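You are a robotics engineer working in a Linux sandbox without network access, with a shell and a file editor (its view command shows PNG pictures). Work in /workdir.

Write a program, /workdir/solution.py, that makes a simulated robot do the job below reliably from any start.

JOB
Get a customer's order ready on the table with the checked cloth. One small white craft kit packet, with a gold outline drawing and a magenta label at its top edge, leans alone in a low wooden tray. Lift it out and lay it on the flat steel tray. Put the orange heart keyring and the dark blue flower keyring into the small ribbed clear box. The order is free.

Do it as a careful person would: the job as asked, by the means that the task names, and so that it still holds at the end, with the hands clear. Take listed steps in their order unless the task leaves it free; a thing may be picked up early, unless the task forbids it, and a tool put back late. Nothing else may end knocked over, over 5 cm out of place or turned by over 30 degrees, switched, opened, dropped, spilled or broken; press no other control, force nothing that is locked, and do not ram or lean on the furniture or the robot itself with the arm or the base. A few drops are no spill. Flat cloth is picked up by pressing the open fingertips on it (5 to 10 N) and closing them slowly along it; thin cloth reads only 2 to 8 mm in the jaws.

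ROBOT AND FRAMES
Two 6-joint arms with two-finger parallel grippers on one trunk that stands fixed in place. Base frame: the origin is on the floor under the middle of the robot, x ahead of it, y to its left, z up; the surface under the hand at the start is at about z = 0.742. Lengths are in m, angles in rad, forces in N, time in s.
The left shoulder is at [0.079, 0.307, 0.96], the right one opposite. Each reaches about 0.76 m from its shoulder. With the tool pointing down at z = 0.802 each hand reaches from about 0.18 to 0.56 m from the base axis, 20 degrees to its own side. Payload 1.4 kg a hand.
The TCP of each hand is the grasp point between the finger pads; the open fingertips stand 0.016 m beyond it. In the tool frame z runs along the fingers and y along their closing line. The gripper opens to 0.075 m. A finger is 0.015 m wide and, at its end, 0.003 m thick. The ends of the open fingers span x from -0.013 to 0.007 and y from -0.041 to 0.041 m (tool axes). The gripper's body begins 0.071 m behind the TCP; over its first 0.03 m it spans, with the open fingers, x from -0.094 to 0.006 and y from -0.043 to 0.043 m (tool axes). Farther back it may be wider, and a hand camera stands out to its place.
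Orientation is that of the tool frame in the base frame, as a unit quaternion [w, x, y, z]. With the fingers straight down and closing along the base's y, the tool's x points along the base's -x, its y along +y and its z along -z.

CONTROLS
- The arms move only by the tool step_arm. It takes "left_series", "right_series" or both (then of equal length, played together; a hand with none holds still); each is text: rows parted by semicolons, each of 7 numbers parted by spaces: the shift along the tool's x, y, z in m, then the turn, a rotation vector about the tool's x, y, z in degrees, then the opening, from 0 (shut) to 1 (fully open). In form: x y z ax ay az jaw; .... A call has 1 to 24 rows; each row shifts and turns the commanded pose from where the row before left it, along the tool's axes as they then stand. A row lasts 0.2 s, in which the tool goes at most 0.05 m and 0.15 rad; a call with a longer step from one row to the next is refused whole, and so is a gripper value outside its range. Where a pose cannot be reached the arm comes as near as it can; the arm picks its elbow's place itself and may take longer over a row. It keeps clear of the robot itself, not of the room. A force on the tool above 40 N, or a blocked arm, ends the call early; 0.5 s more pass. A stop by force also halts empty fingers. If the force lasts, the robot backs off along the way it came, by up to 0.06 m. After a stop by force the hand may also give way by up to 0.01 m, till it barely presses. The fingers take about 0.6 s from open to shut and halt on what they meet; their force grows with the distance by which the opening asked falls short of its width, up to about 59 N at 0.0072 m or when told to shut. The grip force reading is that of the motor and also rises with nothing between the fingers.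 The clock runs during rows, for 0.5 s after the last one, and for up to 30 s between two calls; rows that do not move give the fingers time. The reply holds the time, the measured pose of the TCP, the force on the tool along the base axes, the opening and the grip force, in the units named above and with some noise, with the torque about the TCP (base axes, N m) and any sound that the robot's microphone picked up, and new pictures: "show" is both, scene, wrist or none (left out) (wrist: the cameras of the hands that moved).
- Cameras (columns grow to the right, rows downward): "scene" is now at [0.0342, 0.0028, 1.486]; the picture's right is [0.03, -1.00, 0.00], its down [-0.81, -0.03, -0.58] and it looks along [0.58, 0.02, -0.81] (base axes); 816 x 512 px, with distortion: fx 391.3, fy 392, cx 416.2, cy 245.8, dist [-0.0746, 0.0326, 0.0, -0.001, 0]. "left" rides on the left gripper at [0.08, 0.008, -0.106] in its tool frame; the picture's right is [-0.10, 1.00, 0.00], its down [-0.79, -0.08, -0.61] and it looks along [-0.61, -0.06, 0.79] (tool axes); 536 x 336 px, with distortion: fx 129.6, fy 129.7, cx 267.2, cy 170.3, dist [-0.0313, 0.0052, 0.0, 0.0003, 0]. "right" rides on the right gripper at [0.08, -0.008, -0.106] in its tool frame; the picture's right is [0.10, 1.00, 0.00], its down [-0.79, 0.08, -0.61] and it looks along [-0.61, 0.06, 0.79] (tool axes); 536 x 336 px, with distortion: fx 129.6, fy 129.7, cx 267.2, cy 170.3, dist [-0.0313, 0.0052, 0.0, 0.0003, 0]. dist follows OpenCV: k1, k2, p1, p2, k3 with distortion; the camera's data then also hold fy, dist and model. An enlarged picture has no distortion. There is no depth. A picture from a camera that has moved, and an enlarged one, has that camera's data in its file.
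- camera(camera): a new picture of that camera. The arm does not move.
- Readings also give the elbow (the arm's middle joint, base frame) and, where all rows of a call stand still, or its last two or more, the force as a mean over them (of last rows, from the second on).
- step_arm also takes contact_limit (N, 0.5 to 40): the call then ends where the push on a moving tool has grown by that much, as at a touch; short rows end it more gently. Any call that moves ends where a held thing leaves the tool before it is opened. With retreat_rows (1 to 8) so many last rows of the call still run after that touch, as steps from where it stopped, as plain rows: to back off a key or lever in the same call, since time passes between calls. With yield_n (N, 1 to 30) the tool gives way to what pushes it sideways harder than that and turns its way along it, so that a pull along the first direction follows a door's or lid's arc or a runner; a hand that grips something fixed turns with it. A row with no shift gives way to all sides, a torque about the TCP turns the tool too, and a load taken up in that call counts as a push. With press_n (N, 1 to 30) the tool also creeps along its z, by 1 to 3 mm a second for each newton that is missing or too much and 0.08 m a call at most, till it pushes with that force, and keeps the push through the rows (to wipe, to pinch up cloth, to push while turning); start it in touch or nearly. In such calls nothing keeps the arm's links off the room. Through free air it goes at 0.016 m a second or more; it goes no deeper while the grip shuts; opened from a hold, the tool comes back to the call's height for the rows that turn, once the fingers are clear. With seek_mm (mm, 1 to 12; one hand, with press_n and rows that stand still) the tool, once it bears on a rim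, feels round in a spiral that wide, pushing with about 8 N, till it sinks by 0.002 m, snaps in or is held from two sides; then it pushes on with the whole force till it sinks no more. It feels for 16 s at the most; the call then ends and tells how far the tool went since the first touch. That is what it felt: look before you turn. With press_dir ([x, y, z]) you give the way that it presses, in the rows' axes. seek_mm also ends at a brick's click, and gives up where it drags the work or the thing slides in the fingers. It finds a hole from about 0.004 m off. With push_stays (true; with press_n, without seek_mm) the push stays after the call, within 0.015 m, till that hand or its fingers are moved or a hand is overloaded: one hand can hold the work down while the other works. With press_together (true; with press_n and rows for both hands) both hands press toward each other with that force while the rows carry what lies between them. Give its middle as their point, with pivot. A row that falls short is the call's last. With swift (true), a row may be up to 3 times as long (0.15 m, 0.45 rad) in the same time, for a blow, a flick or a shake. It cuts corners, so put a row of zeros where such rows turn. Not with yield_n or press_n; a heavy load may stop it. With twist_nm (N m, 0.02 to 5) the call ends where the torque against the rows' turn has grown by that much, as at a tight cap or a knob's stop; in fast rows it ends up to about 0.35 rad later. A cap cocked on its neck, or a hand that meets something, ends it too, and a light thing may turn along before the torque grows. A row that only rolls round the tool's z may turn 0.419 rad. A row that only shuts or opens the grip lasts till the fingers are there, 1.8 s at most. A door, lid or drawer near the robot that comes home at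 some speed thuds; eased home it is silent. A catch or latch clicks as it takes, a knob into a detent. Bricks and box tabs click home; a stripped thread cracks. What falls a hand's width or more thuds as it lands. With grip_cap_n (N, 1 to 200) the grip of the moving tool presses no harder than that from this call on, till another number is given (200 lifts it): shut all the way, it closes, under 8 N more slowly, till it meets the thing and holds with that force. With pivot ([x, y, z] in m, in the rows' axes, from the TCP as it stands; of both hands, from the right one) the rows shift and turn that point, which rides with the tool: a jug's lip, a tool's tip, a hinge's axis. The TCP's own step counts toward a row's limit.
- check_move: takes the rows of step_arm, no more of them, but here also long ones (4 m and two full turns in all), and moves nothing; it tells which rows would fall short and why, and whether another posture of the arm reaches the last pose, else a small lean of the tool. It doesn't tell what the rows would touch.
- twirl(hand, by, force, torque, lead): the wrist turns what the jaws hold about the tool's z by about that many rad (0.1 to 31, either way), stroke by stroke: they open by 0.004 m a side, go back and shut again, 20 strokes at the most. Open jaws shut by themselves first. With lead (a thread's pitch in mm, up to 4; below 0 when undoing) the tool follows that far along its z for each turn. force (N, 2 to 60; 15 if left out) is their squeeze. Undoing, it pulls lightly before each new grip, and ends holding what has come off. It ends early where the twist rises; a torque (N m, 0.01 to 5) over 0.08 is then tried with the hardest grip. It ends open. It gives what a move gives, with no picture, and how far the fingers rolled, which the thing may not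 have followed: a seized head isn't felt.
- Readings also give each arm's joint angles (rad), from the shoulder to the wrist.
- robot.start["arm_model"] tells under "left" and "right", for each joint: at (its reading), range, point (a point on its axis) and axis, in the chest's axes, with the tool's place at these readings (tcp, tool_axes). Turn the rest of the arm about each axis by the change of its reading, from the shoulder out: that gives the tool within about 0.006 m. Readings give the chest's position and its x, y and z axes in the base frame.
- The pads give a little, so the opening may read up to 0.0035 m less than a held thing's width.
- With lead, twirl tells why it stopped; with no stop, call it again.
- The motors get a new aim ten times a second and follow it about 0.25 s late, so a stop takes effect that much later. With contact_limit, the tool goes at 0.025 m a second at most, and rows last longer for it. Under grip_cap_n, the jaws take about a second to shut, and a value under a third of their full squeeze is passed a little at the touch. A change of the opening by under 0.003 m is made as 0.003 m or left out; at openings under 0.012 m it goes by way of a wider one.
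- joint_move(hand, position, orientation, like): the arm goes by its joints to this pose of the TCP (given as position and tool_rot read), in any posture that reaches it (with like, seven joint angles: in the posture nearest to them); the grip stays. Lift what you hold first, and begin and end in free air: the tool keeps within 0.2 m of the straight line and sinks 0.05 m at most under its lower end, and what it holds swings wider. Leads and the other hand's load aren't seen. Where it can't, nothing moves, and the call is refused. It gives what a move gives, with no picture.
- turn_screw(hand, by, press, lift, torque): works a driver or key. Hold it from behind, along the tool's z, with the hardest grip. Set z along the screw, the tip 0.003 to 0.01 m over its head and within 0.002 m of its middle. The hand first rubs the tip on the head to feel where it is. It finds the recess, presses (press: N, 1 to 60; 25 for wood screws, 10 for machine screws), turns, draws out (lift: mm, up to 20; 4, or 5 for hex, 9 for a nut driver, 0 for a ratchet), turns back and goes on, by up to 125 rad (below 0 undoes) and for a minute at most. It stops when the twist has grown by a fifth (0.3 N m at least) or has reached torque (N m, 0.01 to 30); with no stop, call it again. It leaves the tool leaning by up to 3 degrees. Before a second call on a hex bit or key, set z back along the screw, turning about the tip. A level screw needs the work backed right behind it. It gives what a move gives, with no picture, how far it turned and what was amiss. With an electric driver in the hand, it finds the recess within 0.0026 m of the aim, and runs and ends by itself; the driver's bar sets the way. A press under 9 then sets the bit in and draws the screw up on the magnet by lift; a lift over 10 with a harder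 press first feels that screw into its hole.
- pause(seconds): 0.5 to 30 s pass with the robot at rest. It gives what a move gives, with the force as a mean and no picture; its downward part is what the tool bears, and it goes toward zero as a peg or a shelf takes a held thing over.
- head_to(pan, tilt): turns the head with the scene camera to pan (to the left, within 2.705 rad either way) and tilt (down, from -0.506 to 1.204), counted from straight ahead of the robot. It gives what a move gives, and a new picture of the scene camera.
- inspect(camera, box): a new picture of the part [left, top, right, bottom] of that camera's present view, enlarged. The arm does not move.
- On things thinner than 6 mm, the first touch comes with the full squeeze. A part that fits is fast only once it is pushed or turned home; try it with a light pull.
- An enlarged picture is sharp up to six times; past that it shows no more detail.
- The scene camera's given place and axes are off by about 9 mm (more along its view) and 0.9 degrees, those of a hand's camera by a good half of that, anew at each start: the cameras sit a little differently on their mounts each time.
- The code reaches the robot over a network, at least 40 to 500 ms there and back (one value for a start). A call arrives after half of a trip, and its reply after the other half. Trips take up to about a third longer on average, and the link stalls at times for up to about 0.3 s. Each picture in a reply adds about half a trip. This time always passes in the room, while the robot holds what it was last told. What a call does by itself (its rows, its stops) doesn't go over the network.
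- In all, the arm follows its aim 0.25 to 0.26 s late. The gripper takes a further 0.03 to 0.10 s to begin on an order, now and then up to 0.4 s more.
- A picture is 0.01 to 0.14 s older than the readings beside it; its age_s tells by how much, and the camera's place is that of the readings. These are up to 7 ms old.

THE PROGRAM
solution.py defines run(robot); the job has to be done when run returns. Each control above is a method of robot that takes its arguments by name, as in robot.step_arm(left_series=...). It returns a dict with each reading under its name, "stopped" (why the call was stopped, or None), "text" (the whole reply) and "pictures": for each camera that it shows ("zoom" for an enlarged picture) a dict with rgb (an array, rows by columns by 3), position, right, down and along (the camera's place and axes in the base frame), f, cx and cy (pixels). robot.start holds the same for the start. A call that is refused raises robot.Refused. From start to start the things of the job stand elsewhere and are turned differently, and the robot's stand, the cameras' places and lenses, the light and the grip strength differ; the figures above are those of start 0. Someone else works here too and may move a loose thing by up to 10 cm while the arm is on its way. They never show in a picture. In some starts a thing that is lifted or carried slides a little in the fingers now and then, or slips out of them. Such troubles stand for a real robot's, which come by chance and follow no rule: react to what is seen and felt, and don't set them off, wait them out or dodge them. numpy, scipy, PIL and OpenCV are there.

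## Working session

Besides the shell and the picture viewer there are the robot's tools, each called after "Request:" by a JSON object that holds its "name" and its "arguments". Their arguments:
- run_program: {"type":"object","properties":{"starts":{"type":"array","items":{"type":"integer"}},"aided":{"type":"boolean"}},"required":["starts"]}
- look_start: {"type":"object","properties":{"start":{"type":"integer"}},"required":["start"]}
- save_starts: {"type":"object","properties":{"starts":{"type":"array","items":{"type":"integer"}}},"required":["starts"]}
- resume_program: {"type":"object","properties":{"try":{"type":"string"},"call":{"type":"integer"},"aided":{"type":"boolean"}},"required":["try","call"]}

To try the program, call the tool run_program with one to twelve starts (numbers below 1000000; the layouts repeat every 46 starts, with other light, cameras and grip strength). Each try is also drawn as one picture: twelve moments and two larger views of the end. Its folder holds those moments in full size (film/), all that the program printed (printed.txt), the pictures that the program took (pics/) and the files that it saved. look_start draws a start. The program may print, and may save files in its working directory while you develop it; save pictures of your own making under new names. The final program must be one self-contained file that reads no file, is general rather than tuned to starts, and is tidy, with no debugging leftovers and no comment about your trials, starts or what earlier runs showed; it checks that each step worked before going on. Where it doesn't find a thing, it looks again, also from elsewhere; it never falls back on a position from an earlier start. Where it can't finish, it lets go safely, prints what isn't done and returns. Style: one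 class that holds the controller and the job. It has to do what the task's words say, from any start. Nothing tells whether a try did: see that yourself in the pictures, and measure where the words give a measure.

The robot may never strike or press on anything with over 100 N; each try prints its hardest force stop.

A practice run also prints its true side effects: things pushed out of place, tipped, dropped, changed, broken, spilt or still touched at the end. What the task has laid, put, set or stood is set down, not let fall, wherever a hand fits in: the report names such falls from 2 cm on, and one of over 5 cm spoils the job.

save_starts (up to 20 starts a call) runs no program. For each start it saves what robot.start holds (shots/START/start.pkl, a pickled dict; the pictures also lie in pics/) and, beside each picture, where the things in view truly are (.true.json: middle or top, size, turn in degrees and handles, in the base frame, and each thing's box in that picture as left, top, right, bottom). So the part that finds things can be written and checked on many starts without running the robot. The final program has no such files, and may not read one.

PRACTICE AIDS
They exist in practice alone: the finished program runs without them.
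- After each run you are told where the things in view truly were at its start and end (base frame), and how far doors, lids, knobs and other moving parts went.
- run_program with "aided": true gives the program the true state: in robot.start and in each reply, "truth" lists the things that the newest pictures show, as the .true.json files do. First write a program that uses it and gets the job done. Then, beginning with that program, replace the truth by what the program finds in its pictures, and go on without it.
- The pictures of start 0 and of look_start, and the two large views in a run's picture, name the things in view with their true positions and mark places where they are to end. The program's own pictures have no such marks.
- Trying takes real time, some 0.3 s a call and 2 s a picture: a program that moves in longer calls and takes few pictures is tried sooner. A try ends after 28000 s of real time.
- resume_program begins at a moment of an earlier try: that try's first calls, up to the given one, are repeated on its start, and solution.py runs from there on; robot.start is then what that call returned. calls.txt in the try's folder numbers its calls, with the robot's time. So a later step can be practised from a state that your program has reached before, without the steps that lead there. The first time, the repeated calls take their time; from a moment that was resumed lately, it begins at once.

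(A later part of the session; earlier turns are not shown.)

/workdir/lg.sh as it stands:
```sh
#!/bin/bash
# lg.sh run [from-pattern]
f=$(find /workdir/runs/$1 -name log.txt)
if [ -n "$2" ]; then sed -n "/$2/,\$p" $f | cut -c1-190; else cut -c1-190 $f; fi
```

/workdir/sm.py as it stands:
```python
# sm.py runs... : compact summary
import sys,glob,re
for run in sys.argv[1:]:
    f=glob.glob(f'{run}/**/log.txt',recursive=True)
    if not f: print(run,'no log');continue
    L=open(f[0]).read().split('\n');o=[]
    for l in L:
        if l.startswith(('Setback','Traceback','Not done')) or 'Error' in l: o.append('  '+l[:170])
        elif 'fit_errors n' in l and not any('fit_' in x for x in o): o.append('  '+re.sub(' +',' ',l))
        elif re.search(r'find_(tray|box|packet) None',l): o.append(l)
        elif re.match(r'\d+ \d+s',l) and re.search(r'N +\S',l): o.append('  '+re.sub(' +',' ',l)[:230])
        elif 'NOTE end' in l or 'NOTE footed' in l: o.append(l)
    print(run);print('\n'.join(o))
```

Request:
{"name": "run_program", "arguments": {"starts": [53,59,63,73,50,56,77,65], "aided": true}}

```text
start 53: the program ran to its end; ended at 268 s after 141 calls; force stops 0; side effects: none; picture: runs/015_start53/film.png
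truly, at the start (base frame, m): bird small batik kit middle [0.58, 0.317, 0.827], turned 180.0 degrees; bun tray middle [0.55, 0.1, 0.751], turned 180.0 degrees; heart keyring middle [0.446, -0.076, 0.745], turned 86.0 degrees; ribbed clear box middle [0.453, -0.227, 0.767], turned 99.0 degrees; flower keyring middle [0.592, -0.038, 0.745], turned -99.0 degrees; wooden small kit tray middle [0.56, 0.32, 0.82], turned 180.0 degrees; heart keyring middle [0.738, -0.036, 0.949], turned -141.0 degrees
truly, at the end (base frame, m): bird small batik kit middle [0.557, 0.091, 0.764], turned 90.0 degrees; bun tray middle [0.549, 0.1, 0.751], turned 180.0 degrees; heart keyring middle [0.447, -0.228, 0.749], turned 98.0 degrees; ribbed clear box middle [0.453, -0.227, 0.767], turned 99.0 degrees; flower keyring middle [0.461, -0.239, 0.755], turned -126.0 degrees; wooden small kit tray middle [0.56, 0.315, 0.82], turned -180.0 degrees

start 59: the program ran to its end; ended at 180 s after 112 calls; force stops 0; side effects: none; picture: runs/015_start59/film.png
truly, at the start (base frame, m): bird small batik kit middle [0.479, 0.217, 0.827], turned 180.0 degrees; bun tray middle [0.45, 0.0, 0.751], turned 180.0 degrees; heart keyring middle [0.314, -0.272, 0.745], turned -22.0 degrees; ribbed clear box middle [0.437, -0.333, 0.767], turned -131.0 degrees; flower keyring middle [0.493, -0.198, 0.745], turned 33.0 degrees; wooden small kit tray middle [0.46, 0.22, 0.82], turned 180.0 degrees; wooden big kit tray middle [0.635, 0.515, 1.03], turned 180.0 degrees; heart keyring middle [0.638, -0.136, 0.949], turned -141.0 degrees; fish large batik kit middle [0.635, 0.477, 1.106], turned 180.0 degrees; flower large batik kit middle [0.635, 0.469, 1.111], turned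 180.0 degrees; butterfly large batik kit middle [0.635, 0.486, 1.104], turned 180.0 degrees; turtle large batik kit middle [0.635, 0.46, 1.119], turned 180.0 degrees; star keyring middle [0.685, -0.194, 0.949], turned -141.0 degrees; star keyring middle [0.639, -0.138, 1.169], turned -141.0 degrees; pegboard stand middle [0.706, -0.205, 1.06], turned 129.0 degrees; framed drawing middle [0.7, 0.275, 0.93], turned 118.0 degrees
truly, at the end (base frame, m): bird small batik kit middle [0.456, -0.014, 0.759], turned 90.0 degrees; bun tray middle [0.449, 0.0, 0.751], turned 180.0 degrees; heart keyring middle [0.436, -0.331, 0.749], turned -134.0 degrees; ribbed clear box middle [0.437, -0.333, 0.767], turned -131.0 degrees; flower keyring middle [0.433, -0.336, 0.756], turned 136.0 degrees; wooden big kit tray middle [0.635, 0.515, 1.03], turned 180.0 degrees; wooden small kit tray middle [0.46, 0.22, 0.82], turned 180.0 degrees; butterfly large batik kit middle [0.635, 0.486, 1.104], turned 180.0 degrees; fish large batik kit middle [0.635, 0.477, 1.106], turned 180.0 degrees; flower large batik kit middle [0.635, 0.469, 1.111], turned 180.0 degrees; turtle large batik kit middle [0.635, 0.46, 1.119], turned 180.0 degrees

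start 63: the program ran to its end; ended at 192 s after 115 calls; force stops 0; side effects: none; picture: runs/015_start63/film.png
truly, at the start (base frame, m): bird small batik kit middle [0.479, 0.217, 0.827], turned 180.0 degrees; bun tray middle [0.45, 0.0, 0.751], turned 180.0 degrees; heart keyring middle [0.317, -0.204, 0.745], turned -161.0 degrees; ribbed clear box middle [0.425, -0.351, 0.767], turned 117.0 degrees; flower keyring middle [0.478, -0.184, 0.745], turned -17.0 degrees; wooden small kit tray middle [0.46, 0.22, 0.82], turned 180.0 degrees; wooden big kit tray middle [0.635, 0.515, 1.03], turned 180.0 degrees; heart keyring middle [0.638, -0.136, 0.949], turned -141.0 degrees; fish large batik kit middle [0.635, 0.477, 1.106], turned 180.0 degrees; flower large batik kit middle [0.635, 0.469, 1.111], turned 180.0 degrees; butterfly large batik kit middle [0.635, 0.486, 1.104], turned 180.0 degrees; turtle large batik kit middle [0.635, 0.46, 1.119], turned 180.0 degrees; star keyring middle [0.685, -0.194, 0.949], turned -141.0 degrees; star keyring middle [0.639, -0.138, 1.169], turned -141.0 degrees; pegboard stand middle [0.706, -0.205, 1.06], turned 129.0 degrees; flower keyring middle [0.728, -0.25, 0.949], turned -141.0 degrees
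truly, at the end (base frame, m): bird small batik kit middle [0.456, -0.01, 0.764], turned 90.0 degrees; bun tray middle [0.449, 0.0, 0.751], turned 180.0 degrees; heart keyring middle [0.425, -0.355, 0.749], turned -65.0 degrees; ribbed clear box middle [0.425, -0.352, 0.767], turned 117.0 degrees; flower keyring middle [0.427, -0.351, 0.755], turned -65.0 degrees; wooden big kit tray middle [0.635, 0.515, 1.03], turned 180.0 degrees; wooden small kit tray middle [0.46, 0.22, 0.82], turned 180.0 degrees; butterfly large batik kit middle [0.635, 0.486, 1.104], turned 180.0 degrees; fish large batik kit middle [0.635, 0.477, 1.106], turned 180.0 degrees; flower large batik kit middle [0.635, 0.469, 1.111], turned 180.0 degrees; turtle large batik kit middle [0.635, 0.46, 1.119], turned 180.0 degrees

start 73: the program ran to its end; ended at 174 s after 118 calls; force stops 0; side effects: none; picture: runs/015_start73/film.png
truly, at the start (base frame, m): bird small batik kit middle [0.48, 0.267, 0.827], turned 180.0 degrees; bun tray middle [0.45, 0.05, 0.751], turned 180.0 degrees; heart keyring middle [0.369, -0.131, 0.745], turned -119.0 degrees; ribbed clear box middle [0.383, -0.282, 0.767], turned 113.0 degrees; flower keyring middle [0.474, -0.107, 0.745], turned 155.0 degrees; heart keyring middle [0.638, -0.086, 0.949], turned -141.0 degrees; wooden small kit tray middle [0.46, 0.27, 0.82], turned 180.0 degrees; star keyring middle [0.685, -0.144, 0.949], turned -141.0 degrees; wooden big kit tray middle [0.635, 0.565, 1.03], turned 180.0 degrees; flower large batik kit middle [0.635, 0.519, 1.111], turned 180.0 degrees; turtle large batik kit middle [0.635, 0.51, 1.119], turned 180.0 degrees; star keyring middle [0.639, -0.088, 1.169], turned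 -141.0 degrees; fish large batik kit middle [0.635, 0.527, 1.106], turned 180.0 degrees; butterfly large batik kit middle [0.635, 0.536, 1.104], turned 180.0 degrees; pegboard stand middle [0.706, -0.155, 1.06], turned 129.0 degrees; flower keyring middle [0.728, -0.2, 0.949], turned -141.0 degrees
truly, at the end (base frame, m): bird small batik kit middle [0.455, 0.036, 0.759], turned 89.0 degrees; bun tray middle [0.45, 0.05, 0.751], turned -180.0 degrees; heart keyring middle [0.384, -0.28, 0.749], turned -154.0 degrees; ribbed clear box middle [0.383, -0.282, 0.767], turned 113.0 degrees; flower keyring middle [0.379, -0.284, 0.756], turned 108.0 degrees; wooden small kit tray middle [0.46, 0.268, 0.82], turned 180.0 degrees; wooden big kit tray middle [0.635, 0.565, 1.03], turned 180.0 degrees; fish large batik kit middle [0.635, 0.527, 1.106], turned 180.0 degrees; flower large batik kit middle [0.635, 0.519, 1.111], turned 180.0 degrees; butterfly large batik kit middle [0.635, 0.536, 1.104], turned 180.0 degrees; turtle large batik kit middle [0.635, 0.51, 1.119], turned 180.0 degrees

start 50: the program ran to its end; ended at 210 s after 123 calls; force stops 0; side effects: none; picture: runs/015_start50/film.png
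truly, at the start (base frame, m): bird small batik kit middle [0.579, 0.217, 0.827], turned 180.0 degrees; bun tray middle [0.55, 0.0, 0.751], turned 180.0 degrees; heart keyring middle [0.463, -0.156, 0.745], turned -121.0 degrees; ribbed clear box middle [0.476, -0.26, 0.767], turned 86.0 degrees; flower keyring middle [0.587, -0.259, 0.745], turned -3.0 degrees; wooden small kit tray middle [0.56, 0.22, 0.82], turned 180.0 degrees; heart keyring middle [0.738, -0.136, 0.949], turned -141.0 degrees; wooden big kit tray middle [0.735, 0.515, 1.03], turned 180.0 degrees
truly, at the end (base frame, m): bird small batik kit middle [0.556, -0.009, 0.764], turned 90.0 degrees; bun tray middle [0.55, 0.0, 0.751], turned 180.0 degrees; heart keyring middle [0.47, -0.336, 0.749], turned -3.0 degrees; ribbed clear box middle [0.472, -0.336, 0.767], turned 85.0 degrees; flower keyring middle [0.47, -0.324, 0.755], turned -50.0 degrees; wooden small kit tray middle [0.56, 0.22, 0.82], turned 180.0 degrees

start 56: the program ran to its end; ended at 214 s after 132 calls; force stops 0; side effects: none; picture: runs/015_start56/film.png
truly, at the start (base frame, m): bird small batik kit middle [0.579, 0.217, 0.827], turned 180.0 degrees; bun tray middle [0.55, 0.0, 0.751], turned 180.0 degrees; heart keyring middle [0.412, -0.175, 0.745], turned -128.0 degrees; ribbed clear box middle [0.571, -0.332, 0.767], turned -26.0 degrees; flower keyring middle [0.581, -0.155, 0.745], turned 166.0 degrees; wooden small kit tray middle [0.56, 0.22, 0.82], turned 180.0 degrees; heart keyring middle [0.738, -0.136, 0.949], turned -141.0 degrees
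truly, at the end (base frame, m): bird small batik kit middle [0.557, -0.012, 0.764], turned 90.0 degrees; bun tray middle [0.55, 0.0, 0.751], turned 180.0 degrees; heart keyring middle [0.572, -0.332, 0.749], turned -117.0 degrees; ribbed clear box middle [0.571, -0.332, 0.767], turned -26.0 degrees; flower keyring middle [0.569, -0.335, 0.756], turned 100.0 degrees; wooden small kit tray middle [0.56, 0.22, 0.82], turned 180.0 degrees

start 77: the program ran to its end; ended at 208 s after 121 calls; force stops 0; side effects: none; picture: runs/015_start77/film.png
truly, at the start (base frame, m): bird small batik kit middle [0.58, 0.267, 0.827], turned 180.0 degrees; bun tray middle [0.55, 0.05, 0.751], turned 180.0 degrees; heart keyring middle [0.491, -0.127, 0.745], turned 68.0 degrees; ribbed clear box middle [0.516, -0.28, 0.767], turned -147.0 degrees; flower keyring middle [0.575, -0.112, 0.745], turned -176.0 degrees; wooden small kit tray middle [0.56, 0.27, 0.82], turned 180.0 degrees
truly, at the end (base frame, m): bird small batik kit middle [0.562, 0.045, 0.761], turned 90.0 degrees; bun tray middle [0.549, 0.05, 0.751], turned 180.0 degrees; heart keyring middle [0.514, -0.275, 0.749], turned 35.0 degrees; ribbed clear box middle [0.515, -0.28, 0.767], turned -147.0 degrees; flower keyring middle [0.515, -0.288, 0.756], turned 157.0 degrees; wooden small kit tray middle [0.56, 0.27, 0.82], turned 180.0 degrees

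start 65: the program ran to its end; ended at 176 s after 117 calls; force stops 0; side effects: none; picture: runs/015_start65/film.png
truly, at the start (base frame, m): bird small batik kit middle [0.53, 0.267, 0.827], turned 180.0 degrees; bun tray middle [0.5, 0.05, 0.751], turned 180.0 degrees; heart keyring middle [0.379, -0.091, 0.745], turned 100.0 degrees; ribbed clear box middle [0.382, -0.228, 0.767], turned -176.0 degrees; flower keyring middle [0.545, -0.278, 0.745], turned -33.0 degrees; wooden small kit tray middle [0.51, 0.27, 0.82], turned 180.0 degrees; heart keyring middle [0.688, -0.086, 0.949], turned -141.0 degrees; star keyring middle [0.735, -0.144, 0.949], turned -141.0 degrees; wooden big kit tray middle [0.685, 0.565, 1.03], turned 180.0 degrees; star keyring middle [0.689, -0.088, 1.169], turned -141.0 degrees; flower large batik kit middle [0.685, 0.519, 1.111], turned 180.0 degrees; fish large batik kit middle [0.685, 0.527, 1.106], turned 180.0 degrees; turtle large batik kit middle [0.685, 0.51, 1.119], turned 180.0 degrees; butterfly large batik kit middle [0.685, 0.536, 1.104], turned 180.0 degrees; pegboard stand middle [0.756, -0.155, 1.06], turned 129.0 degrees; flower keyring middle [0.778, -0.2, 0.949], turned -141.0 degrees
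truly, at the end (base frame, m): bird small batik kit middle [0.506, 0.04, 0.764], turned 90.0 degrees; bun tray middle [0.5, 0.05, 0.751], turned 180.0 degrees; heart keyring middle [0.38, -0.221, 0.749], turned 136.0 degrees; ribbed clear box middle [0.383, -0.223, 0.767], turned -176.0 degrees; flower keyring middle [0.38, -0.215, 0.756], turned -23.0 degrees; wooden small kit tray middle [0.51, 0.264, 0.82], turned -180.0 degrees; wooden big kit tray middle [0.685, 0.565, 1.03], turned 180.0 degrees
```

```bash
cd /workdir
python3 sm.py runs/015_* | cut -c1-220; cat runs/015_start50/printed.txt | head; ./lg.sh 015_start53 | grep -A14 -m1 drag_charm
```

```text
runs/015_start50
   fit_errors n7 dq [ 0.2 -0.6 0.2 0.5 1.2 -1.5] base [-3.2 -2.6 -2. ] cam [-0.7 -0.2 -0.1] [ 8.1 0.8 -5. ] res [0.7 2.3 0.8] last [ 0.2 -0.7 0.3]
   find_box None
   NOTE end [556.  -9. 764.] 90.0 0
runs/015_start53
   fit_errors n7 dq [-0.8 0.1 -0.1 0.6 -1.5 -3.3] base [-10. 2.7 -0.5] cam [-0.4 -0.2 -0. ] [ 7.9 -4.7 -11.6] res [1.5 2. 3.2] last [ 0.4 -1.1 0.5]
  89 167s follow<park<lay_packet l [520. 380. 891.1] F [ 1. 1. -0.] open 0.0 46N stopped in row 8 (right hand): the held thing left the tool; the commanded pose is now the measured one
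  Setback: the left hand was stopped: stopped in row 8 (right hand): the held thing left the tool; the commanded pose is now the measured one
   NOTE end [557.  91. 764.] 90.0 0
runs/015_start56
   fit_errors n7 dq [ 0. -0.1 -0.1 -0.2 0.3 6.8] base [-8.8 -2.6 0.7] cam [-0. -0.2 0. ] [-1.2 4.2 -6.9] res [0.6 3. 1.3] last [ 0.3 -0.4 0.2]
  Setback: the fingers missed the orange heart keyring
   NOTE end [557. -12. 764.] 90.0 0
runs/015_start59
   fit_errors n7 dq [ 0.2 -0.3 0.3 -0.4 2. 3.8] base [ 8. -1.6 1.2] cam [-1. -0.5 0.1] [2.7 0.1 3.5] res [0.6 2. 0.9] last [ 0.1 -1. 0. ]
   NOTE end [456. -14. 759.] 90.0 4
runs/015_start63
   fit_errors n7 dq [ 0.1 -0.2 -0.1 -0.5 1. -0.9] base [-7.1 3.2 0.2] cam [-0.2 -0. -0.1] [ 6.2 3.2 -6.4] res [1.1 4.6 1.3] last [-0. -0.9 -0.1]
   NOTE end [456. -10. 764.] 90.0 0
runs/015_start65
   fit_errors n7 dq [ 0. 0.1 -0.2 2.4 1.5 -2.6] base [13. 12.3 -0.7] cam [-0.4 -0.3 -0.1] [-1.3 2.4 1.3] res [0.8 2.5 1.2] last [ 0.3 -1.2 0.8]
   NOTE end [506.  40. 764.] 90.0 0
runs/015_start73
   fit_errors n7 dq [-0. 0.1 -0.5 0.2 1.2 0.6] base [-1.8 7.8 0. ] cam [-0.5 -0.1 0. ] [2.9 0.2 1.3] res [1.3 2.3 1.8] last [ 0.4 -0.4 0.6]
   NOTE end [455.  36. 759.] 89.0 4
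runs/015_start77
   fit_errors n7 dq [-0.2 -0. -0. -0.9 -0.2 0.8] base [0.1 7.2 1.5] cam [-0. -0. 0.1] [-1.7 -1.4 -3.2] res [0.8 1.2 1.2] last [ 0.6 -0.4 -0.1]
   NOTE end [562.  45. 761.] 90.0 2
46 95s follow<travel<drag_charm r [ 576.1 -141.   857.2] F [ 2.  1. -0.] open 0.0 46N  
47 97s follow<travel<drag_charm r [567.1 -33.6 838. ] F [-0. -0.  0.] open 0.0 46N  
48 98s follow<settle<slide r [566.9 -32.7 779.1] F [0. 0. 2.] open 0.0 46N  
   settled [-0.4  2.2  1.3] [ 0.3 -0.1  0.1] q [ 32.  58.  71.  15. 111.  28.]
49 101s follow<slide<drag_charm r [573.7 -54.2 766. ] F [ 5.  4. -0.] open 0.0 46N  
50 103s follow<rise<slide r [574.2 -58.  834.5] F [ 4.  2. -1.] open 0.0 46N  
   fit_errors n11 dq [-0.9  0.5 -0.2  0.3 -1.6 -3.4] base [-11.    2.9   1.4] cam [-0.3 -0.1 -0. ] [  8.1  -4.6 -11.3] res [1.7 2.  2.2] last [ 0.2  0.  -1.3]
   find_charm flower[577.2 -49.1 352.2]
53 107s follow<travel<pick_charm r [571.7 -51.1 831. ] F [-12.  -6.   0.] open 61.1 0N  
   fit_errors n12 dq [-0.8  0.2 -0.1  0.5 -1.5 -3.3] base [-10.2   2.6   0.2] cam [-0.3 -0.1 -0. ] [  7.8  -4.7 -11.3] res [1.2 2.  2.9] last [-0.  -0.   0.1]
   find_charm flower[576.8 -48.6 354.5]
56 109s follow<settle<pick_charm r [572.9 -51.4 773.3] F [3. 4. 1.] open 61.1 0N  
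   settled [ 0.2 -0.4 -0. ] [ 0.3  0.1 -0.1] q [25. 61. 63. 24. 88. -1.]
57 110s follow<settle<pick_charm r [573.1 -51.7 759.1] F [3. 2. 3.] open 61.1 0N  
   settled [ 0.4 -0.7  1.8] [ 0.2 -0.   0.2] q [25. 63. 63. 22. 88. -2.]
```

```bash
cd /workdir; ./lg.sh 015_start53 | sed -n '/push_up/,$p' | grep -v settled | cut -c1-150 | head -60; ./lg.sh 015_start50 | sed -n '/push_up/,$p' | grep -v settled | cut -c1-150 | head -34
```

```text
74 136s follow<travel<push_up l [548.8 378.  918.3] F [-14.  -2.  -3.] open 0.0 46N  
75 137s follow<push_up<take_packet l [550.1 377.9 828.8] F [0. 0. 2.] open 0.0 46N  
76 138s follow<push_up<take_packet l [552.  380.7 808.2] F [5. 2. 6.] open 0.0 46N  
77 140s follow<push_up<take_packet l [556.4 366.9 807.5] F [-4.  3.  8.] open 0.0 46N  
   find_packet [575.  307.6 829.6] [89.8 38.7] [100.  81.]
79 143s follow<push_up<take_packet l [547.2 334.9 794.2] F [2. 5. 5.] open 0.0 46N  
   find_packet [571.9 267.6 845.7] [90.2 49. ] [100.  67.]
81 150s follow<travel<take_packet r [ 509.5 -359.9  967.3] F [-5. -1. -1.] open 55.2 0N  
82 155s follow<travel<take_packet r [493.1  14.7 958.1] F [1. 0. 2.] open 55.2 0N  
83 157s follow<take_packet<serve_packet r [564.2 147.2 954. ] F [-10.  -7.   1.] open 55.2 0N  
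84 158s follow<settle<take_packet r [568.6 165.6 947.3] F [-1. -2. -1.] open 55.2 0N  
85 160s follow<settle<take_packet r [572.1 194.8 938.7] F [-11. -10.   2.] open 55.2 0N  
86 162s grip<take_packet<serve_packet r [574.2 193.1 934.4] F [-4. -4.  2.] open 18.7 22N  
87 164s grip<holding<take_packet r [574.4 192.9 934. ] F [-2. -1.  2.] open 18.5 22N  
88 164s grip<holding<serve_packet r [574.4 192.9 934. ] F [-1. -2.  2.] open 18.5 22N  
89 167s follow<park<lay_packet l [520.  380.  891.1] F [ 1.  1. -0.] open 0.0 46N  stopped in row 8 (right hand): the held thing left the tool; the co
Setback: the left hand was stopped: stopped in row 8 (right hand): the held thing left the tool; the commanded pose is now the measured one
90 168s grip<holding<serve_packet r [574.4 192.9 932.5] F [-0.  0. -0.] open 0.0 0N  
91 169s grip<find_free_packet<serve_packet r [574.4 192.9 932.5] F [1. 0. 1.] open 54.8 0N  
92 172s follow<park<find_free_packet r [494.2  12.  961.1] F [ 4.  4. -5.] open 54.8 0N  
93 178s follow<travel<park r [ 451.4 -436.2  975.2] F [ 6. -1.  0.] open 54.8 0N  
94 182s follow<travel<park r [ 197.4 -519.6  986. ] F [ 3. -3.  1.] open 54.8 0N  
95 186s follow<travel<park l [269.6 470.5 979.9] F [5. 2. 2.] open 0.0 46N  
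   find_packet [566.8 314.2 827.8] [89.6 37.2] [98. 88.]
   find_packet [567.  314.3 827.2] [89.6 37.2] [100.  94.]
   find_tray [538. 100.   0.]
99 190s follow<travel<push_up l [546.6 375.3 919.4] F [-12.  -1.  -3.] open 0.0 46N  
100 192s follow<push_up<take_packet l [547.9 374.2 829.7] F [4. 1. 2.] open 0.0 46N  
101 194s follow<push_up<take_packet l [549.  379.2 808.6] F [-1.  0.  5.] open 0.0 46N  
102 195s follow<push_up<take_packet l [554.7 365.1 808.9] F [8. 6. 6.] open 0.0 46N  
   find_packet [572.3 305.7 829.8] [89.8 38.8] [98. 81.]
104 198s follow<push_up<take_packet l [549.2 330.5 796.9] F [1. 5. 6.] open 0.0 46N  
   find_packet [571.9 264.9 845.9] [90.1 49. ] [100.  68.]
106 205s follow<travel<take_packet r [ 509.  -364.8  975.5] F [ 2. -1.  3.] open 54.8 0N  
107 210s follow<travel<take_packet r [494.   10.6 962.7] F [0. 0. 3.] open 54.8 0N  
108 212s follow<take_packet<serve_packet r [565.8 140.5 947.5] F [-10.  -6.   2.] open 54.8 0N  
109 213s follow<settle<take_packet r [570.  159.8 944.2] F [-6. -4. -1.] open 54.8 0N  
110 214s follow<settle<take_packet r [568.8 163.5 945.8] F [-11.  -8.   1.] open 54.8 0N  
111 216s follow<settle<take_packet r [572.2 190.8 939.2] F [-10.  -8.   0.] open 54.8 0N  
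112 218s grip<take_packet<serve_packet r [572.2 190.5 933.4] F [-0. -3.  2.] open 19.3 23N  
113 219s grip<holding<take_packet r [572.3 190.6 933.9] F [-1. -2.  2.] open 19.3 23N  
114 220s grip<holding<serve_packet r [572.3 190.6 933.9] F [-1. -2.  0.] open 19.3 22N  
115 223s follow<park<lay_packet l [512.8 384.  910.5] F [ 0. -1. -2.] open 0.0 46N  
116 226s follow<travel<park l [270.1 469.4 981.8] F [6. 2. 2.] open 0.0 46N  
   find_packet [564.3 297.5 886.8] [93.8 18.2] [100.  95.]
118 232s follow<lay_packet<serve_packet r [409.3  94.5 974.9] F [-1. -6.  0.] open 5.7 20N  
119 234s follow<lay_packet<serve_packet r [406.8  84.4 974.5] F [ -1. -12.  -1.] open 5.7 20N  
120 235s follow<settle<lay_packet r [442.6  88.4 928.7] F [-1. -3.  0.] open 5.7 20N  
121 236s follow<settle<lay_packet r [443.1  89.4 930.2] F [ 2.  7. -0.] open 5.7 20N  
   find_packet [542.6  88.6 883.1] [-0.1 24.8] [67. 92.]
123 238s follow<settle<lay_packet r [442.9  89.3 877.5] F [-2. -7.  2.] open 5.7 21N  
124 239s follow<settle<lay_packet r [446.5  90.1 881.6] F [-0.  1. -2.] open 5.7 20N  
   find_packet [545.5  88.8 831.8] [-0.2 25.6] [75. 91.]
126 241s follow<settle<lay_packet r [446.   91.4 867.7] F [1. 6. 1.] open 5.7 20N  
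127 243s follow<lay_packet<serve_packet r [441.8  88.4 863.9] F [ 5. 12. -4.] open 19.5 0N  
128 244s follow<lay_packet<serve_packet r [446.1  94.3 882. ] F [ 1.  6. -3.] open 34.7 0N  
129 245s follow<lay_packet<serve_packet r [448.8  91.7 886.4] F [-1. -4. -2.] open 49.8 0N  
130 249s follow<lay_packet<serve_packet r [433.5  91.6 791.1] F [-0.  0.  3.] open 49.8 0N  
131 251s follow<lay_packet<serve_packet r [409.   92.3 788.9] F [ 4.  5. -2.] open 49.6 0N  
132 253s follow<rise<park r [407.8  91.2 872.5] F [-1. -2. -1.] open 49.8 0N  
82 136s follow<travel<push_up l [557.  271.4 921.2] F [-2.  1.  1.] open 0.0 39N  
83 138s follow<push_up<take_packet l [554.5 273.  826.6] F [1. 1. 2.] open 0.0 40N  
84 139s follow<push_up<take_packet l [557.5 273.  803. ] F [ 0. -0.  2.] open 0.0 40N  
85 141s follow<push_up<take_packet l [561.8 248.2 805.1] F [-7.  1.  2.] open 0.0 39N  
   find_packet [581.2 190.6 833.1] [89.8 41.2] [100.  79.]
87 144s follow<push_up<take_packet l [558.5 222.4 797.7] F [-5.  4.  4.] open 0.0 39N  
   find_packet [579.9 163.4 845. ] [89.7 49. ] [100.  78.]
89 150s follow<travel<take_packet r [ 480.6 -401.4  968.8] F [ 4. -1.  1.] open 55.4 0N  
90 155s follow<travel<take_packet r [500.9 -89.3 956. ] F [2. 1. 2.] open 55.4 0N  
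91 157s follow<take_packet<serve_packet r [572.6  42.6 952.2] F [-7. -4.  1.] open 55.4 0N  
92 158s follow<settle<take_packet r [574.8  62.8 945.2] F [ 0.  1. -1.] open 55.4 0N  
93 160s follow<settle<take_packet r [580.4  89.7 938. ] F [-4. -3.  1.] open 55.4 0N  
94 162s grip<take_packet<serve_packet r [584.1  86.3 934.4] F [-3. -3.  1.] open 17.8 21N  
95 163s grip<holding<take_packet r [584.1  86.3 934.4] F [-1. -3.  1.] open 17.8 22N  
96 164s grip<holding<serve_packet r [584.4  86.1 934.3] F [-3. -3.  1.] open 17.8 21N  
97 166s follow<park<lay_packet l [528.  279.7 914.7] F [-2. -0. -3.] open 0.0 39N  
98 170s follow<travel<park l [270.6 469.5 982.7] F [6. 5. 3.] open 0.0 39N  
   find_packet [573.  201.9 890.3] [93.8 17. ] [100. 100.]
100 176s follow<lay_packet<serve_packet r [412.9  -8.1 975.9] F [-2. -5. -1.] open 5.7 23N  
101 178s follow<lay_packet<serve_packet r [406.7 -20.7 973.3] F [-2. -9. -0.] open 5.7 23N  
102 179s follow<settle<lay_packet r [445.8 -16.7 930.2] F [-2. -2.  1.] open 5.7 23N  
   find_packet [547.9 -10.2 883.6] [ 0.6 24.9] [77. 95.]
104 181s follow<settle<lay_packet r [448.9 -22.2 877.5] F [-3. -4.  1.] open 5.7 23N  
105 182s follow<settle<lay_packet r [450.8 -21.2 880.1] F [-2. -5. -2.] open 5.7 23N  
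   find_packet [552.8 -16.7 832.1] [ 0.1 25.6] [83. 94.]
107 184s follow<settle<lay_packet r [452.6 -19.4 865.9] F [-3. -4.  2.] open 5.7 23N  
108 185s follow<settle<lay_packet r [451.4 -18.3 864.7] F [1. 2. 1.] open 5.7 23N  
109 186s follow<lay_packet<serve_packet r [450.  -20.1 868.3] F [ 2.  4. -2.] open 19.7 0N  
110 187s follow<lay_packet<serve_packet r [455.3 -17.  880.6] F [-1. -2. -1.] open 34.6 0N  
111 188s follow<lay_packet<serve_packet r [456.7 -19.4 882.6] F [ 1.  4. -4.] open 49.7 0N  
112 192s follow<lay_packet<serve_packet r [437.8 -21.  785.4] F [1. 1. 1.] open 49.7 0N  
113 194s follow<lay_packet<serve_packet r [414.6 -19.1 788.1] F [ 4.  3. -2.] open 49.7 0N  
114 195s follow<rise<park r [415.2 -19.7 873.3] F [-2. -4. -2.] open 49.7 0N  
115 201s follow<travel<park r [ 369.  -439.5  940.4] F [-2. -0. -3.] open 49.7 0N  
```

Request:
{"name": "run_program", "arguments": {"starts": [47,48,49,51,52,54,55,57,58,60,61,62], "aided": true}}

```text
start 47: the program ran to its end; ended at 209 s after 109 calls; force stops 0; side effects: none; picture: runs/016_start47/film.png
truly, at the start (base frame, m): bird small batik kit middle [0.529, 0.217, 0.827], turned 180.0 degrees; bun tray middle [0.5, 0.0, 0.751], turned 180.0 degrees; heart keyring middle [0.463, -0.143, 0.745], turned 90.0 degrees; ribbed clear box middle [0.386, -0.346, 0.767], turned 112.0 degrees; flower keyring middle [0.534, -0.234, 0.745], turned -102.0 degrees; wooden small kit tray middle [0.51, 0.22, 0.82], turned 180.0 degrees; heart keyring middle [0.688, -0.136, 0.949], turned -141.0 degrees; wooden big kit tray middle [0.685, 0.515, 1.03], turned 180.0 degrees; star keyring middle [0.735, -0.194, 0.949], turned -141.0 degrees; star keyring middle [0.689, -0.138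, 1.169], turned -141.0 degrees; fish large batik kit middle [0.685, 0.477, 1.106], turned 180.0 degrees; butterfly large batik kit middle [0.685, 0.486, 1.104], turned 180.0 degrees; flower large batik kit middle [0.685, 0.469, 1.111], turned 180.0 degrees; turtle large batik kit middle [0.685, 0.46, 1.119], turned 180.0 degrees; pegboard stand middle [0.756, -0.205, 1.06], turned 129.0 degrees; flower keyring middle [0.778, -0.25, 0.949], turned -141.0 degrees
truly, at the end (base frame, m): bird small batik kit middle [0.505, -0.011, 0.764], turned 91.0 degrees; bun tray middle [0.5, 0.0, 0.751], turned 180.0 degrees; heart keyring middle [0.381, -0.349, 0.749], turned 108.0 degrees; ribbed clear box middle [0.386, -0.346, 0.767], turned 112.0 degrees; flower keyring middle [0.386, -0.346, 0.756], turned -70.0 degrees; wooden small kit tray middle [0.51, 0.22, 0.82], turned 180.0 degrees; wooden big kit tray middle [0.685, 0.515, 1.03], turned 180.0 degrees; butterfly large batik kit middle [0.685, 0.486, 1.104], turned 180.0 degrees; fish large batik kit middle [0.685, 0.477, 1.106], turned 180.0 degrees; flower large batik kit middle [0.685, 0.469, 1.111], turned 180.0 degrees; turtle large batik kit middle [0.685, 0.46, 1.119], turned 180.0 degrees

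start 48: the program ran to its end; ended at 239 s after 132 calls; force stops 0; side effects: none; picture: runs/016_start48/film.png
truly, at the start (base frame, m): bird small batik kit middle [0.58, 0.267, 0.827], turned 180.0 degrees; bun tray middle [0.55, 0.05, 0.751], turned 180.0 degrees; heart keyring middle [0.446, -0.171, 0.745], turned 135.0 degrees; ribbed clear box middle [0.535, -0.279, 0.767], turned -120.0 degrees; flower keyring middle [0.56, -0.12, 0.745], turned 73.0 degrees; wooden small kit tray middle [0.56, 0.27, 0.82], turned 180.0 degrees; heart keyring middle [0.738, -0.086, 0.949], turned -141.0 degrees
truly, at the end (base frame, m): bird small batik kit middle [0.558, 0.042, 0.764], turned 91.0 degrees; bun tray middle [0.549, 0.05, 0.751], turned 180.0 degrees; heart keyring middle [0.538, -0.283, 0.749], turned 60.0 degrees; ribbed clear box middle [0.535, -0.279, 0.767], turned -120.0 degrees; flower keyring middle [0.535, -0.284, 0.756], turned 151.0 degrees; wooden small kit tray middle [0.56, 0.268, 0.82], turned 180.0 degrees

start 49: the program ran to its end; ended at 204 s after 117 calls; force stops 0; side effects: none; picture: runs/016_start49/film.png
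truly, at the start (base frame, m): bird small batik kit middle [0.58, 0.267, 0.827], turned 180.0 degrees; bun tray middle [0.55, 0.05, 0.751], turned 180.0 degrees; heart keyring middle [0.506, -0.151, 0.745], turned -55.0 degrees; ribbed clear box middle [0.475, -0.27, 0.767], turned 144.0 degrees; flower keyring middle [0.596, -0.202, 0.745], turned 135.0 degrees; wooden small kit tray middle [0.56, 0.27, 0.82], turned 180.0 degrees; heart keyring middle [0.738, -0.086, 0.949], turned -141.0 degrees
truly, at the end (base frame, m): bird small batik kit middle [0.561, 0.042, 0.764], turned 95.0 degrees; bun tray middle [0.549, 0.05, 0.751], turned 180.0 degrees; heart keyring middle [0.472, -0.271, 0.749], turned -33.0 degrees; ribbed clear box middle [0.474, -0.269, 0.767], turned 144.0 degrees; flower keyring middle [0.471, -0.273, 0.756], turned 89.0 degrees; wooden small kit tray middle [0.56, 0.27, 0.82], turned 180.0 degrees

start 51: the program ran to its end; ended at 211 s after 125 calls; force stops 0; side effects: none; picture: runs/016_start51/film.png
truly, at the start (base frame, m): bird small batik kit middle [0.53, 0.267, 0.827], turned 180.0 degrees; bun tray middle [0.5, 0.05, 0.751], turned 180.0 degrees; heart keyring middle [0.421, -0.158, 0.745], turned 19.0 degrees; ribbed clear box middle [0.525, -0.281, 0.767], turned 161.0 degrees; flower keyring middle [0.514, -0.136, 0.745], turned 157.0 degrees; wooden small kit tray middle [0.51, 0.27, 0.82], turned 180.0 degrees; heart keyring middle [0.688, -0.086, 0.949], turned -141.0 degrees; star keyring middle [0.735, -0.144, 0.949], turned -141.0 degrees; wooden big kit tray middle [0.685, 0.565, 1.03], turned 180.0 degrees; star keyring middle [0.689, -0.088, 1.169], turned -141.0 degrees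; flower large batik kit middle [0.685, 0.519, 1.111], turned 180.0 degrees; fish large batik kit middle [0.685, 0.527, 1.106], turned 180.0 degrees; butterfly large batik kit middle [0.685, 0.536, 1.104], turned 180.0 degrees; turtle large batik kit middle [0.685, 0.51, 1.119], turned 180.0 degrees; flower keyring middle [0.778, -0.2, 0.949], turned -141.0 degrees; pegboard stand middle [0.756, -0.155, 1.06], turned 129.0 degrees
truly, at the end (base frame, m): bird small batik kit middle [0.506, 0.046, 0.761], turned 91.0 degrees; bun tray middle [0.5, 0.05, 0.751], turned 180.0 degrees; heart keyring middle [0.602, -0.32, 0.749], turned -108.0 degrees; ribbed clear box middle [0.598, -0.319, 0.767], turned 161.0 degrees; flower keyring middle [0.603, -0.318, 0.756], turned 71.0 degrees; wooden small kit tray middle [0.51, 0.27, 0.82], turned 180.0 degrees; wooden big kit tray middle [0.685, 0.565, 1.03], turned 180.0 degrees; butterfly large batik kit middle [0.685, 0.536, 1.104], turned 180.0 degrees; fish large batik kit middle [0.685, 0.527, 1.106], turned 180.0 degrees; flower large batik kit middle [0.685, 0.519, 1.111], turned 180.0 degrees; turtle large batik kit middle [0.685, 0.51, 1.119], turned 180.0 degrees

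start 52: the program ran to its end; ended at 323 s after 186 calls; force stops 0; side effects: none; picture: runs/016_start52/film.png
truly, at the start (base frame, m): bird small batik kit middle [0.529, 0.217, 0.827], turned 180.0 degrees; bun tray middle [0.5, 0.0, 0.751], turned 180.0 degrees; heart keyring middle [0.368, -0.153, 0.745], turned 63.0 degrees; ribbed clear box middle [0.427, -0.254, 0.767], turned -174.0 degrees; flower keyring middle [0.542, -0.156, 0.745], turned -1.0 degrees; wooden small kit tray middle [0.51, 0.22, 0.82], turned 180.0 degrees; wooden big kit tray middle [0.685, 0.515, 1.03], turned 180.0 degrees; heart keyring middle [0.688, -0.136, 0.949], turned -141.0 degrees; butterfly large batik kit middle [0.685, 0.486, 1.104], turned 180.0 degrees; fish large batik kit middle [0.685, 0.477, 1.106], turned 180.0 degrees; flower large batik kit middle [0.685, 0.469, 1.111], turned 180.0 degrees; turtle large batik kit middle [0.685, 0.46, 1.119], turned 180.0 degrees; star keyring middle [0.689, -0.138, 1.169], turned -141.0 degrees
truly, at the end (base frame, m): bird small batik kit middle [0.512, -0.009, 0.764], turned 90.0 degrees; bun tray middle [0.5, 0.0, 0.751], turned 180.0 degrees; heart keyring middle [0.422, -0.327, 0.749], turned 90.0 degrees; ribbed clear box middle [0.427, -0.327, 0.767], turned -172.0 degrees; flower keyring middle [0.447, -0.327, 0.755], turned 1.0 degrees; wooden big kit tray middle [0.685, 0.515, 1.03], turned 180.0 degrees; wooden small kit tray middle [0.51, 0.22, 0.82], turned 180.0 degrees; butterfly large batik kit middle [0.685, 0.486, 1.104], turned 180.0 degrees; fish large batik kit middle [0.685, 0.477, 1.106], turned 180.0 degrees; flower large batik kit middle [0.685, 0.469, 1.111],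 turned 180.0 degrees; turtle large batik kit middle [0.685, 0.46, 1.119], turned 180.0 degrees

start 54: the program ran to its end; ended at 199 s after 117 calls; force stops 0; side effects: none; picture: runs/016_start54/film.png
truly, at the start (base frame, m): bird small batik kit middle [0.53, 0.267, 0.827], turned 180.0 degrees; bun tray middle [0.5, 0.05, 0.751], turned 180.0 degrees; heart keyring middle [0.442, -0.126, 0.745], turned -149.0 degrees; ribbed clear box middle [0.382, -0.298, 0.767], turned -120.0 degrees; flower keyring middle [0.542, -0.193, 0.745], turned -49.0 degrees; wooden small kit tray middle [0.51, 0.27, 0.82], turned 180.0 degrees; heart keyring middle [0.688, -0.086, 0.949], turned -141.0 degrees; star keyring middle [0.735, -0.144, 0.949], turned -141.0 degrees; wooden big kit tray middle [0.685, 0.565, 1.03], turned 180.0 degrees; flower large batik kit middle [0.685, 0.519, 1.111], turned 180.0 degrees; fish large batik kit middle [0.685, 0.527, 1.106], turned 180.0 degrees; turtle large batik kit middle [0.685, 0.51, 1.119], turned 180.0 degrees; butterfly large batik kit middle [0.685, 0.536, 1.104], turned 180.0 degrees; pegboard stand middle [0.756, -0.155, 1.06], turned 129.0 degrees; flower keyring middle [0.778, -0.2, 0.949], turned -141.0 degrees
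truly, at the end (base frame, m): bird small batik kit middle [0.51, 0.051, 0.761], turned 90.0 degrees; bun tray middle [0.5, 0.05, 0.751], turned 180.0 degrees; heart keyring middle [0.385, -0.301, 0.749], turned -117.0 degrees; ribbed clear box middle [0.382, -0.298, 0.767], turned -120.0 degrees; flower keyring middle [0.385, -0.3, 0.756], turned -122.0 degrees; wooden small kit tray middle [0.51, 0.27, 0.82], turned 180.0 degrees; wooden big kit tray middle [0.685, 0.565, 1.03], turned 180.0 degrees; butterfly large batik kit middle [0.685, 0.536, 1.104], turned 180.0 degrees; fish large batik kit middle [0.685, 0.527, 1.106], turned 180.0 degrees; flower large batik kit middle [0.685, 0.519, 1.111], turned 180.0 degrees; turtle large batik kit middle [0.685, 0.51, 1.119], turned 180.0 degrees

start 55: the program ran to its end; ended at 281 s after 175 calls; force stops 0; side effects: none; picture: runs/016_start55/film.png
truly, at the start (base frame, m): bird small batik kit middle [0.58, 0.267, 0.827], turned 180.0 degrees; bun tray middle [0.55, 0.05, 0.751], turned 180.0 degrees; heart keyring middle [0.482, -0.123, 0.745], turned 168.0 degrees; ribbed clear box middle [0.535, -0.275, 0.767], turned 106.0 degrees; flower keyring middle [0.596, -0.092, 0.745], turned -76.0 degrees; wooden small kit tray middle [0.56, 0.27, 0.82], turned 180.0 degrees; heart keyring middle [0.738, -0.086, 0.949], turned -141.0 degrees
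truly, at the end (base frame, m): bird small batik kit middle [0.553, 0.039, 0.764], turned 90.0 degrees; bun tray middle [0.547, 0.05, 0.751], turned 180.0 degrees; heart keyring middle [0.536, -0.281, 0.749], turned -162.0 degrees; ribbed clear box middle [0.535, -0.276, 0.767], turned 106.0 degrees; flower keyring middle [0.535, -0.278, 0.756], turned 13.0 degrees; wooden small kit tray middle [0.56, 0.267, 0.82], turned -180.0 degrees

start 57: the program ran to its end; ended at 191 s after 112 calls; force stops 0; side effects: none; picture: runs/016_start57/film.png
truly, at the start (base frame, m): bird small batik kit middle [0.58, 0.317, 0.827], turned 180.0 degrees; bun tray middle [0.55, 0.1, 0.751], turned 180.0 degrees; heart keyring middle [0.456, -0.133, 0.745], turned 37.0 degrees; ribbed clear box middle [0.54, -0.243, 0.767], turned -96.0 degrees; flower keyring middle [0.545, -0.06, 0.745], turned -130.0 degrees; wooden small kit tray middle [0.56, 0.32, 0.82], turned 180.0 degrees
truly, at the end (base frame, m): bird small batik kit middle [0.559, 0.092, 0.764], turned 90.0 degrees; bun tray middle [0.549, 0.1, 0.751], turned 180.0 degrees; heart keyring middle [0.541, -0.244, 0.749], turned 175.0 degrees; ribbed clear box middle [0.54, -0.243, 0.767], turned -96.0 degrees; flower keyring middle [0.548, -0.253, 0.755], turned -133.0 degrees; wooden small kit tray middle [0.56, 0.32, 0.82], turned 180.0 degrees

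start 58: the program ran to its end; ended at 177 s after 114 calls; force stops 0; side effects: none; picture: runs/016_start58/film.png
truly, at the start (base frame, m): bird small batik kit middle [0.579, 0.217, 0.827], turned 180.0 degrees; bun tray middle [0.55, 0.0, 0.751], turned 180.0 degrees; heart keyring middle [0.442, -0.222, 0.745], turned -88.0 degrees; ribbed clear box middle [0.547, -0.33, 0.767], turned 177.0 degrees; flower keyring middle [0.54, -0.188, 0.745], turned -75.0 degrees; wooden small kit tray middle [0.56, 0.22, 0.82], turned 180.0 degrees; wooden big kit tray middle [0.735, 0.515, 1.03], turned 180.0 degrees
truly, at the end (base frame, m): bird small batik kit middle [0.552, -0.014, 0.759], turned 89.0 degrees; bun tray middle [0.55, 0.0, 0.751], turned 180.0 degrees; heart keyring middle [0.55, -0.329, 0.749], turned -95.0 degrees; ribbed clear box middle [0.547, -0.33, 0.767], turned 177.0 degrees; flower keyring middle [0.549, -0.329, 0.756], turned -96.0 degrees; wooden small kit tray middle [0.56, 0.219, 0.82], turned 180.0 degrees

start 60: the program ran to its end; ended at 190 s after 115 calls; force stops 0; side effects: none; picture: runs/016_start60/film.png
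truly, at the start (base frame, m): bird small batik kit middle [0.579, 0.217, 0.827], turned 180.0 degrees; bun tray middle [0.55, 0.0, 0.751], turned 180.0 degrees; heart keyring middle [0.426, -0.189, 0.745], turned -107.0 degrees; ribbed clear box middle [0.45, -0.279, 0.767], turned -83.0 degrees; flower keyring middle [0.573, -0.149, 0.745], turned 160.0 degrees; wooden small kit tray middle [0.56, 0.22, 0.82], turned 180.0 degrees; heart keyring middle [0.738, -0.136, 0.949], turned -141.0 degrees
truly, at the end (base frame, m): bird small batik kit middle [0.55, -0.011, 0.764], turned 90.0 degrees; bun tray middle [0.55, 0.0, 0.751], turned 180.0 degrees; heart keyring middle [0.444, -0.278, 0.749], turned -43.0 degrees; ribbed clear box middle [0.454, -0.28, 0.767], turned -81.0 degrees; flower keyring middle [0.453, -0.276, 0.756], turned -176.0 degrees

start 61: the program ran to its end; ended at 194 s after 122 calls; force stops 0; side effects: none; picture: runs/016_start61/film.png
truly, at the start (base frame, m): bird small batik kit middle [0.53, 0.317, 0.827], turned 180.0 degrees; bun tray middle [0.5, 0.1, 0.751], turned 180.0 degrees; heart keyring middle [0.389, -0.097, 0.745], turned -72.0 degrees; ribbed clear box middle [0.468, -0.258, 0.767], turned 109.0 degrees; flower keyring middle [0.528, -0.102, 0.745], turned -108.0 degrees; wooden small kit tray middle [0.51, 0.32, 0.82], turned 180.0 degrees; heart keyring middle [0.688, -0.036, 0.949], turned -141.0 degrees; wooden big kit tray middle [0.685, 0.615, 1.03], turned 180.0 degrees; star keyring middle [0.735, -0.094, 0.949], turned -141.0 degrees
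truly, at the end (base frame, m): bird small batik kit middle [0.501, 0.09, 0.764], turned 91.0 degrees; bun tray middle [0.498, 0.1, 0.751], turned 180.0 degrees; heart keyring middle [0.465, -0.257, 0.749], turned -70.0 degrees; ribbed clear box middle [0.468, -0.258, 0.767], turned 109.0 degrees; flower keyring middle [0.471, -0.268, 0.755], turned -105.0 degrees; wooden small kit tray middle [0.51, 0.319, 0.82], turned 180.0 degrees

start 62: the program ran to its end; ended at 188 s after 109 calls; force stops 0; side effects: none; picture: runs/016_start62/film.png
truly, at the start (base frame, m): bird small batik kit middle [0.58, 0.267, 0.827], turned 180.0 degrees; bun tray middle [0.55, 0.05, 0.751], turned 180.0 degrees; heart keyring middle [0.417, -0.154, 0.745], turned 46.0 degrees; ribbed clear box middle [0.503, -0.297, 0.767], turned -67.0 degrees; flower keyring middle [0.577, -0.117, 0.745], turned -107.0 degrees; wooden small kit tray middle [0.56, 0.27, 0.82], turned 180.0 degrees; heart keyring middle [0.738, -0.086, 0.949], turned -141.0 degrees
truly, at the end (base frame, m): bird small batik kit middle [0.566, 0.045, 0.761], turned 90.0 degrees; bun tray middle [0.549, 0.05, 0.751], turned 180.0 degrees; heart keyring middle [0.499, -0.3, 0.749], turned 114.0 degrees; ribbed clear box middle [0.502, -0.298, 0.767], turned -68.0 degrees; flower keyring middle [0.506, -0.307, 0.756], turned -104.0 degrees; wooden small kit tray middle [0.56, 0.27, 0.82], turned 180.0 degrees
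```

```bash
cd /workdir; python3 sm.py runs/016_* | grep -v fit_errors | cut -c1-200
```

```text
runs/016_start47
   NOTE end [505. -11. 764.] 91.0 0
runs/016_start48
  Setback: the fingers missed the dark blue flower keyring
   NOTE end [558.  42. 764.] 91.0 0
runs/016_start49
   NOTE end [561.  42. 764.] 95.0 0
runs/016_start51
   find_box None
   NOTE end [506.  46. 761.] 91.0 2
runs/016_start52
   find_box None
  Setback: the keyring has slid in the fingers
  80 140s follow<rise<drop_charm r [ 553.6 -159.4 821. ] F [-2. -0. 0.] open 0.0 29N stopped in row 3 (right hand): the held thing left the tool; the commanded pose is now the measured one
  Setback: the right hand was stopped: stopped in row 3 (right hand): the held thing left the tool; the commanded pose is now the measured one
  95 168s follow<rise<drop_charm r [ 558. -157.6 819.8] F [-2. -0. -0.] open 0.0 12N stopped in row 3 (right hand): the held thing left the tool; the commanded pose is now the measured one
  Setback: the right hand was stopped: stopped in row 3 (right hand): the held thing left the tool; the commanded pose is now the measured one
  128 221s follow<drop_charm<stow r [ 438.2 -320.7 793.6] F [1. 0. 0.] open 12.6 0N stopped in row 4 (right hand): the held thing left the tool; the commanded pose is now the measured one
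  Setback: the right hand was stopped: stopped in row 4 (right hand): the held thing left the tool; the commanded pose is now the measured one
   NOTE end [512.  -9. 764.] 90.0 0
runs/016_start54
   NOTE end [510.  51. 761.] 90.0 2
runs/016_start55
  Setback: the fingers missed the dark blue flower keyring
  116 183s follow<park<lay_packet l [528.1 339.3 914.4] F [ 2. -1. -1.] open 0.0 46N stopped in row 8 (right hand): the held thing left the tool; the commanded pose is now the measured one
  Setback: the left hand was stopped: stopped in row 8 (right hand): the held thing left the tool; the commanded pose is now the measured one
   NOTE end [553.  39. 764.] 90.0 0
runs/016_start57
   NOTE end [559.  92. 764.] 90.0 0
runs/016_start58
   NOTE end [552. -14. 759.] 89.0 4
runs/016_start60
   NOTE end [550. -11. 764.] 90.0 0
runs/016_start61
  Setback: the fingers missed the dark blue flower keyring
   NOTE end [501.  90. 764.] 91.0 0
runs/016_start62
   NOTE end [566.  45. 761.] 90.0 2
```

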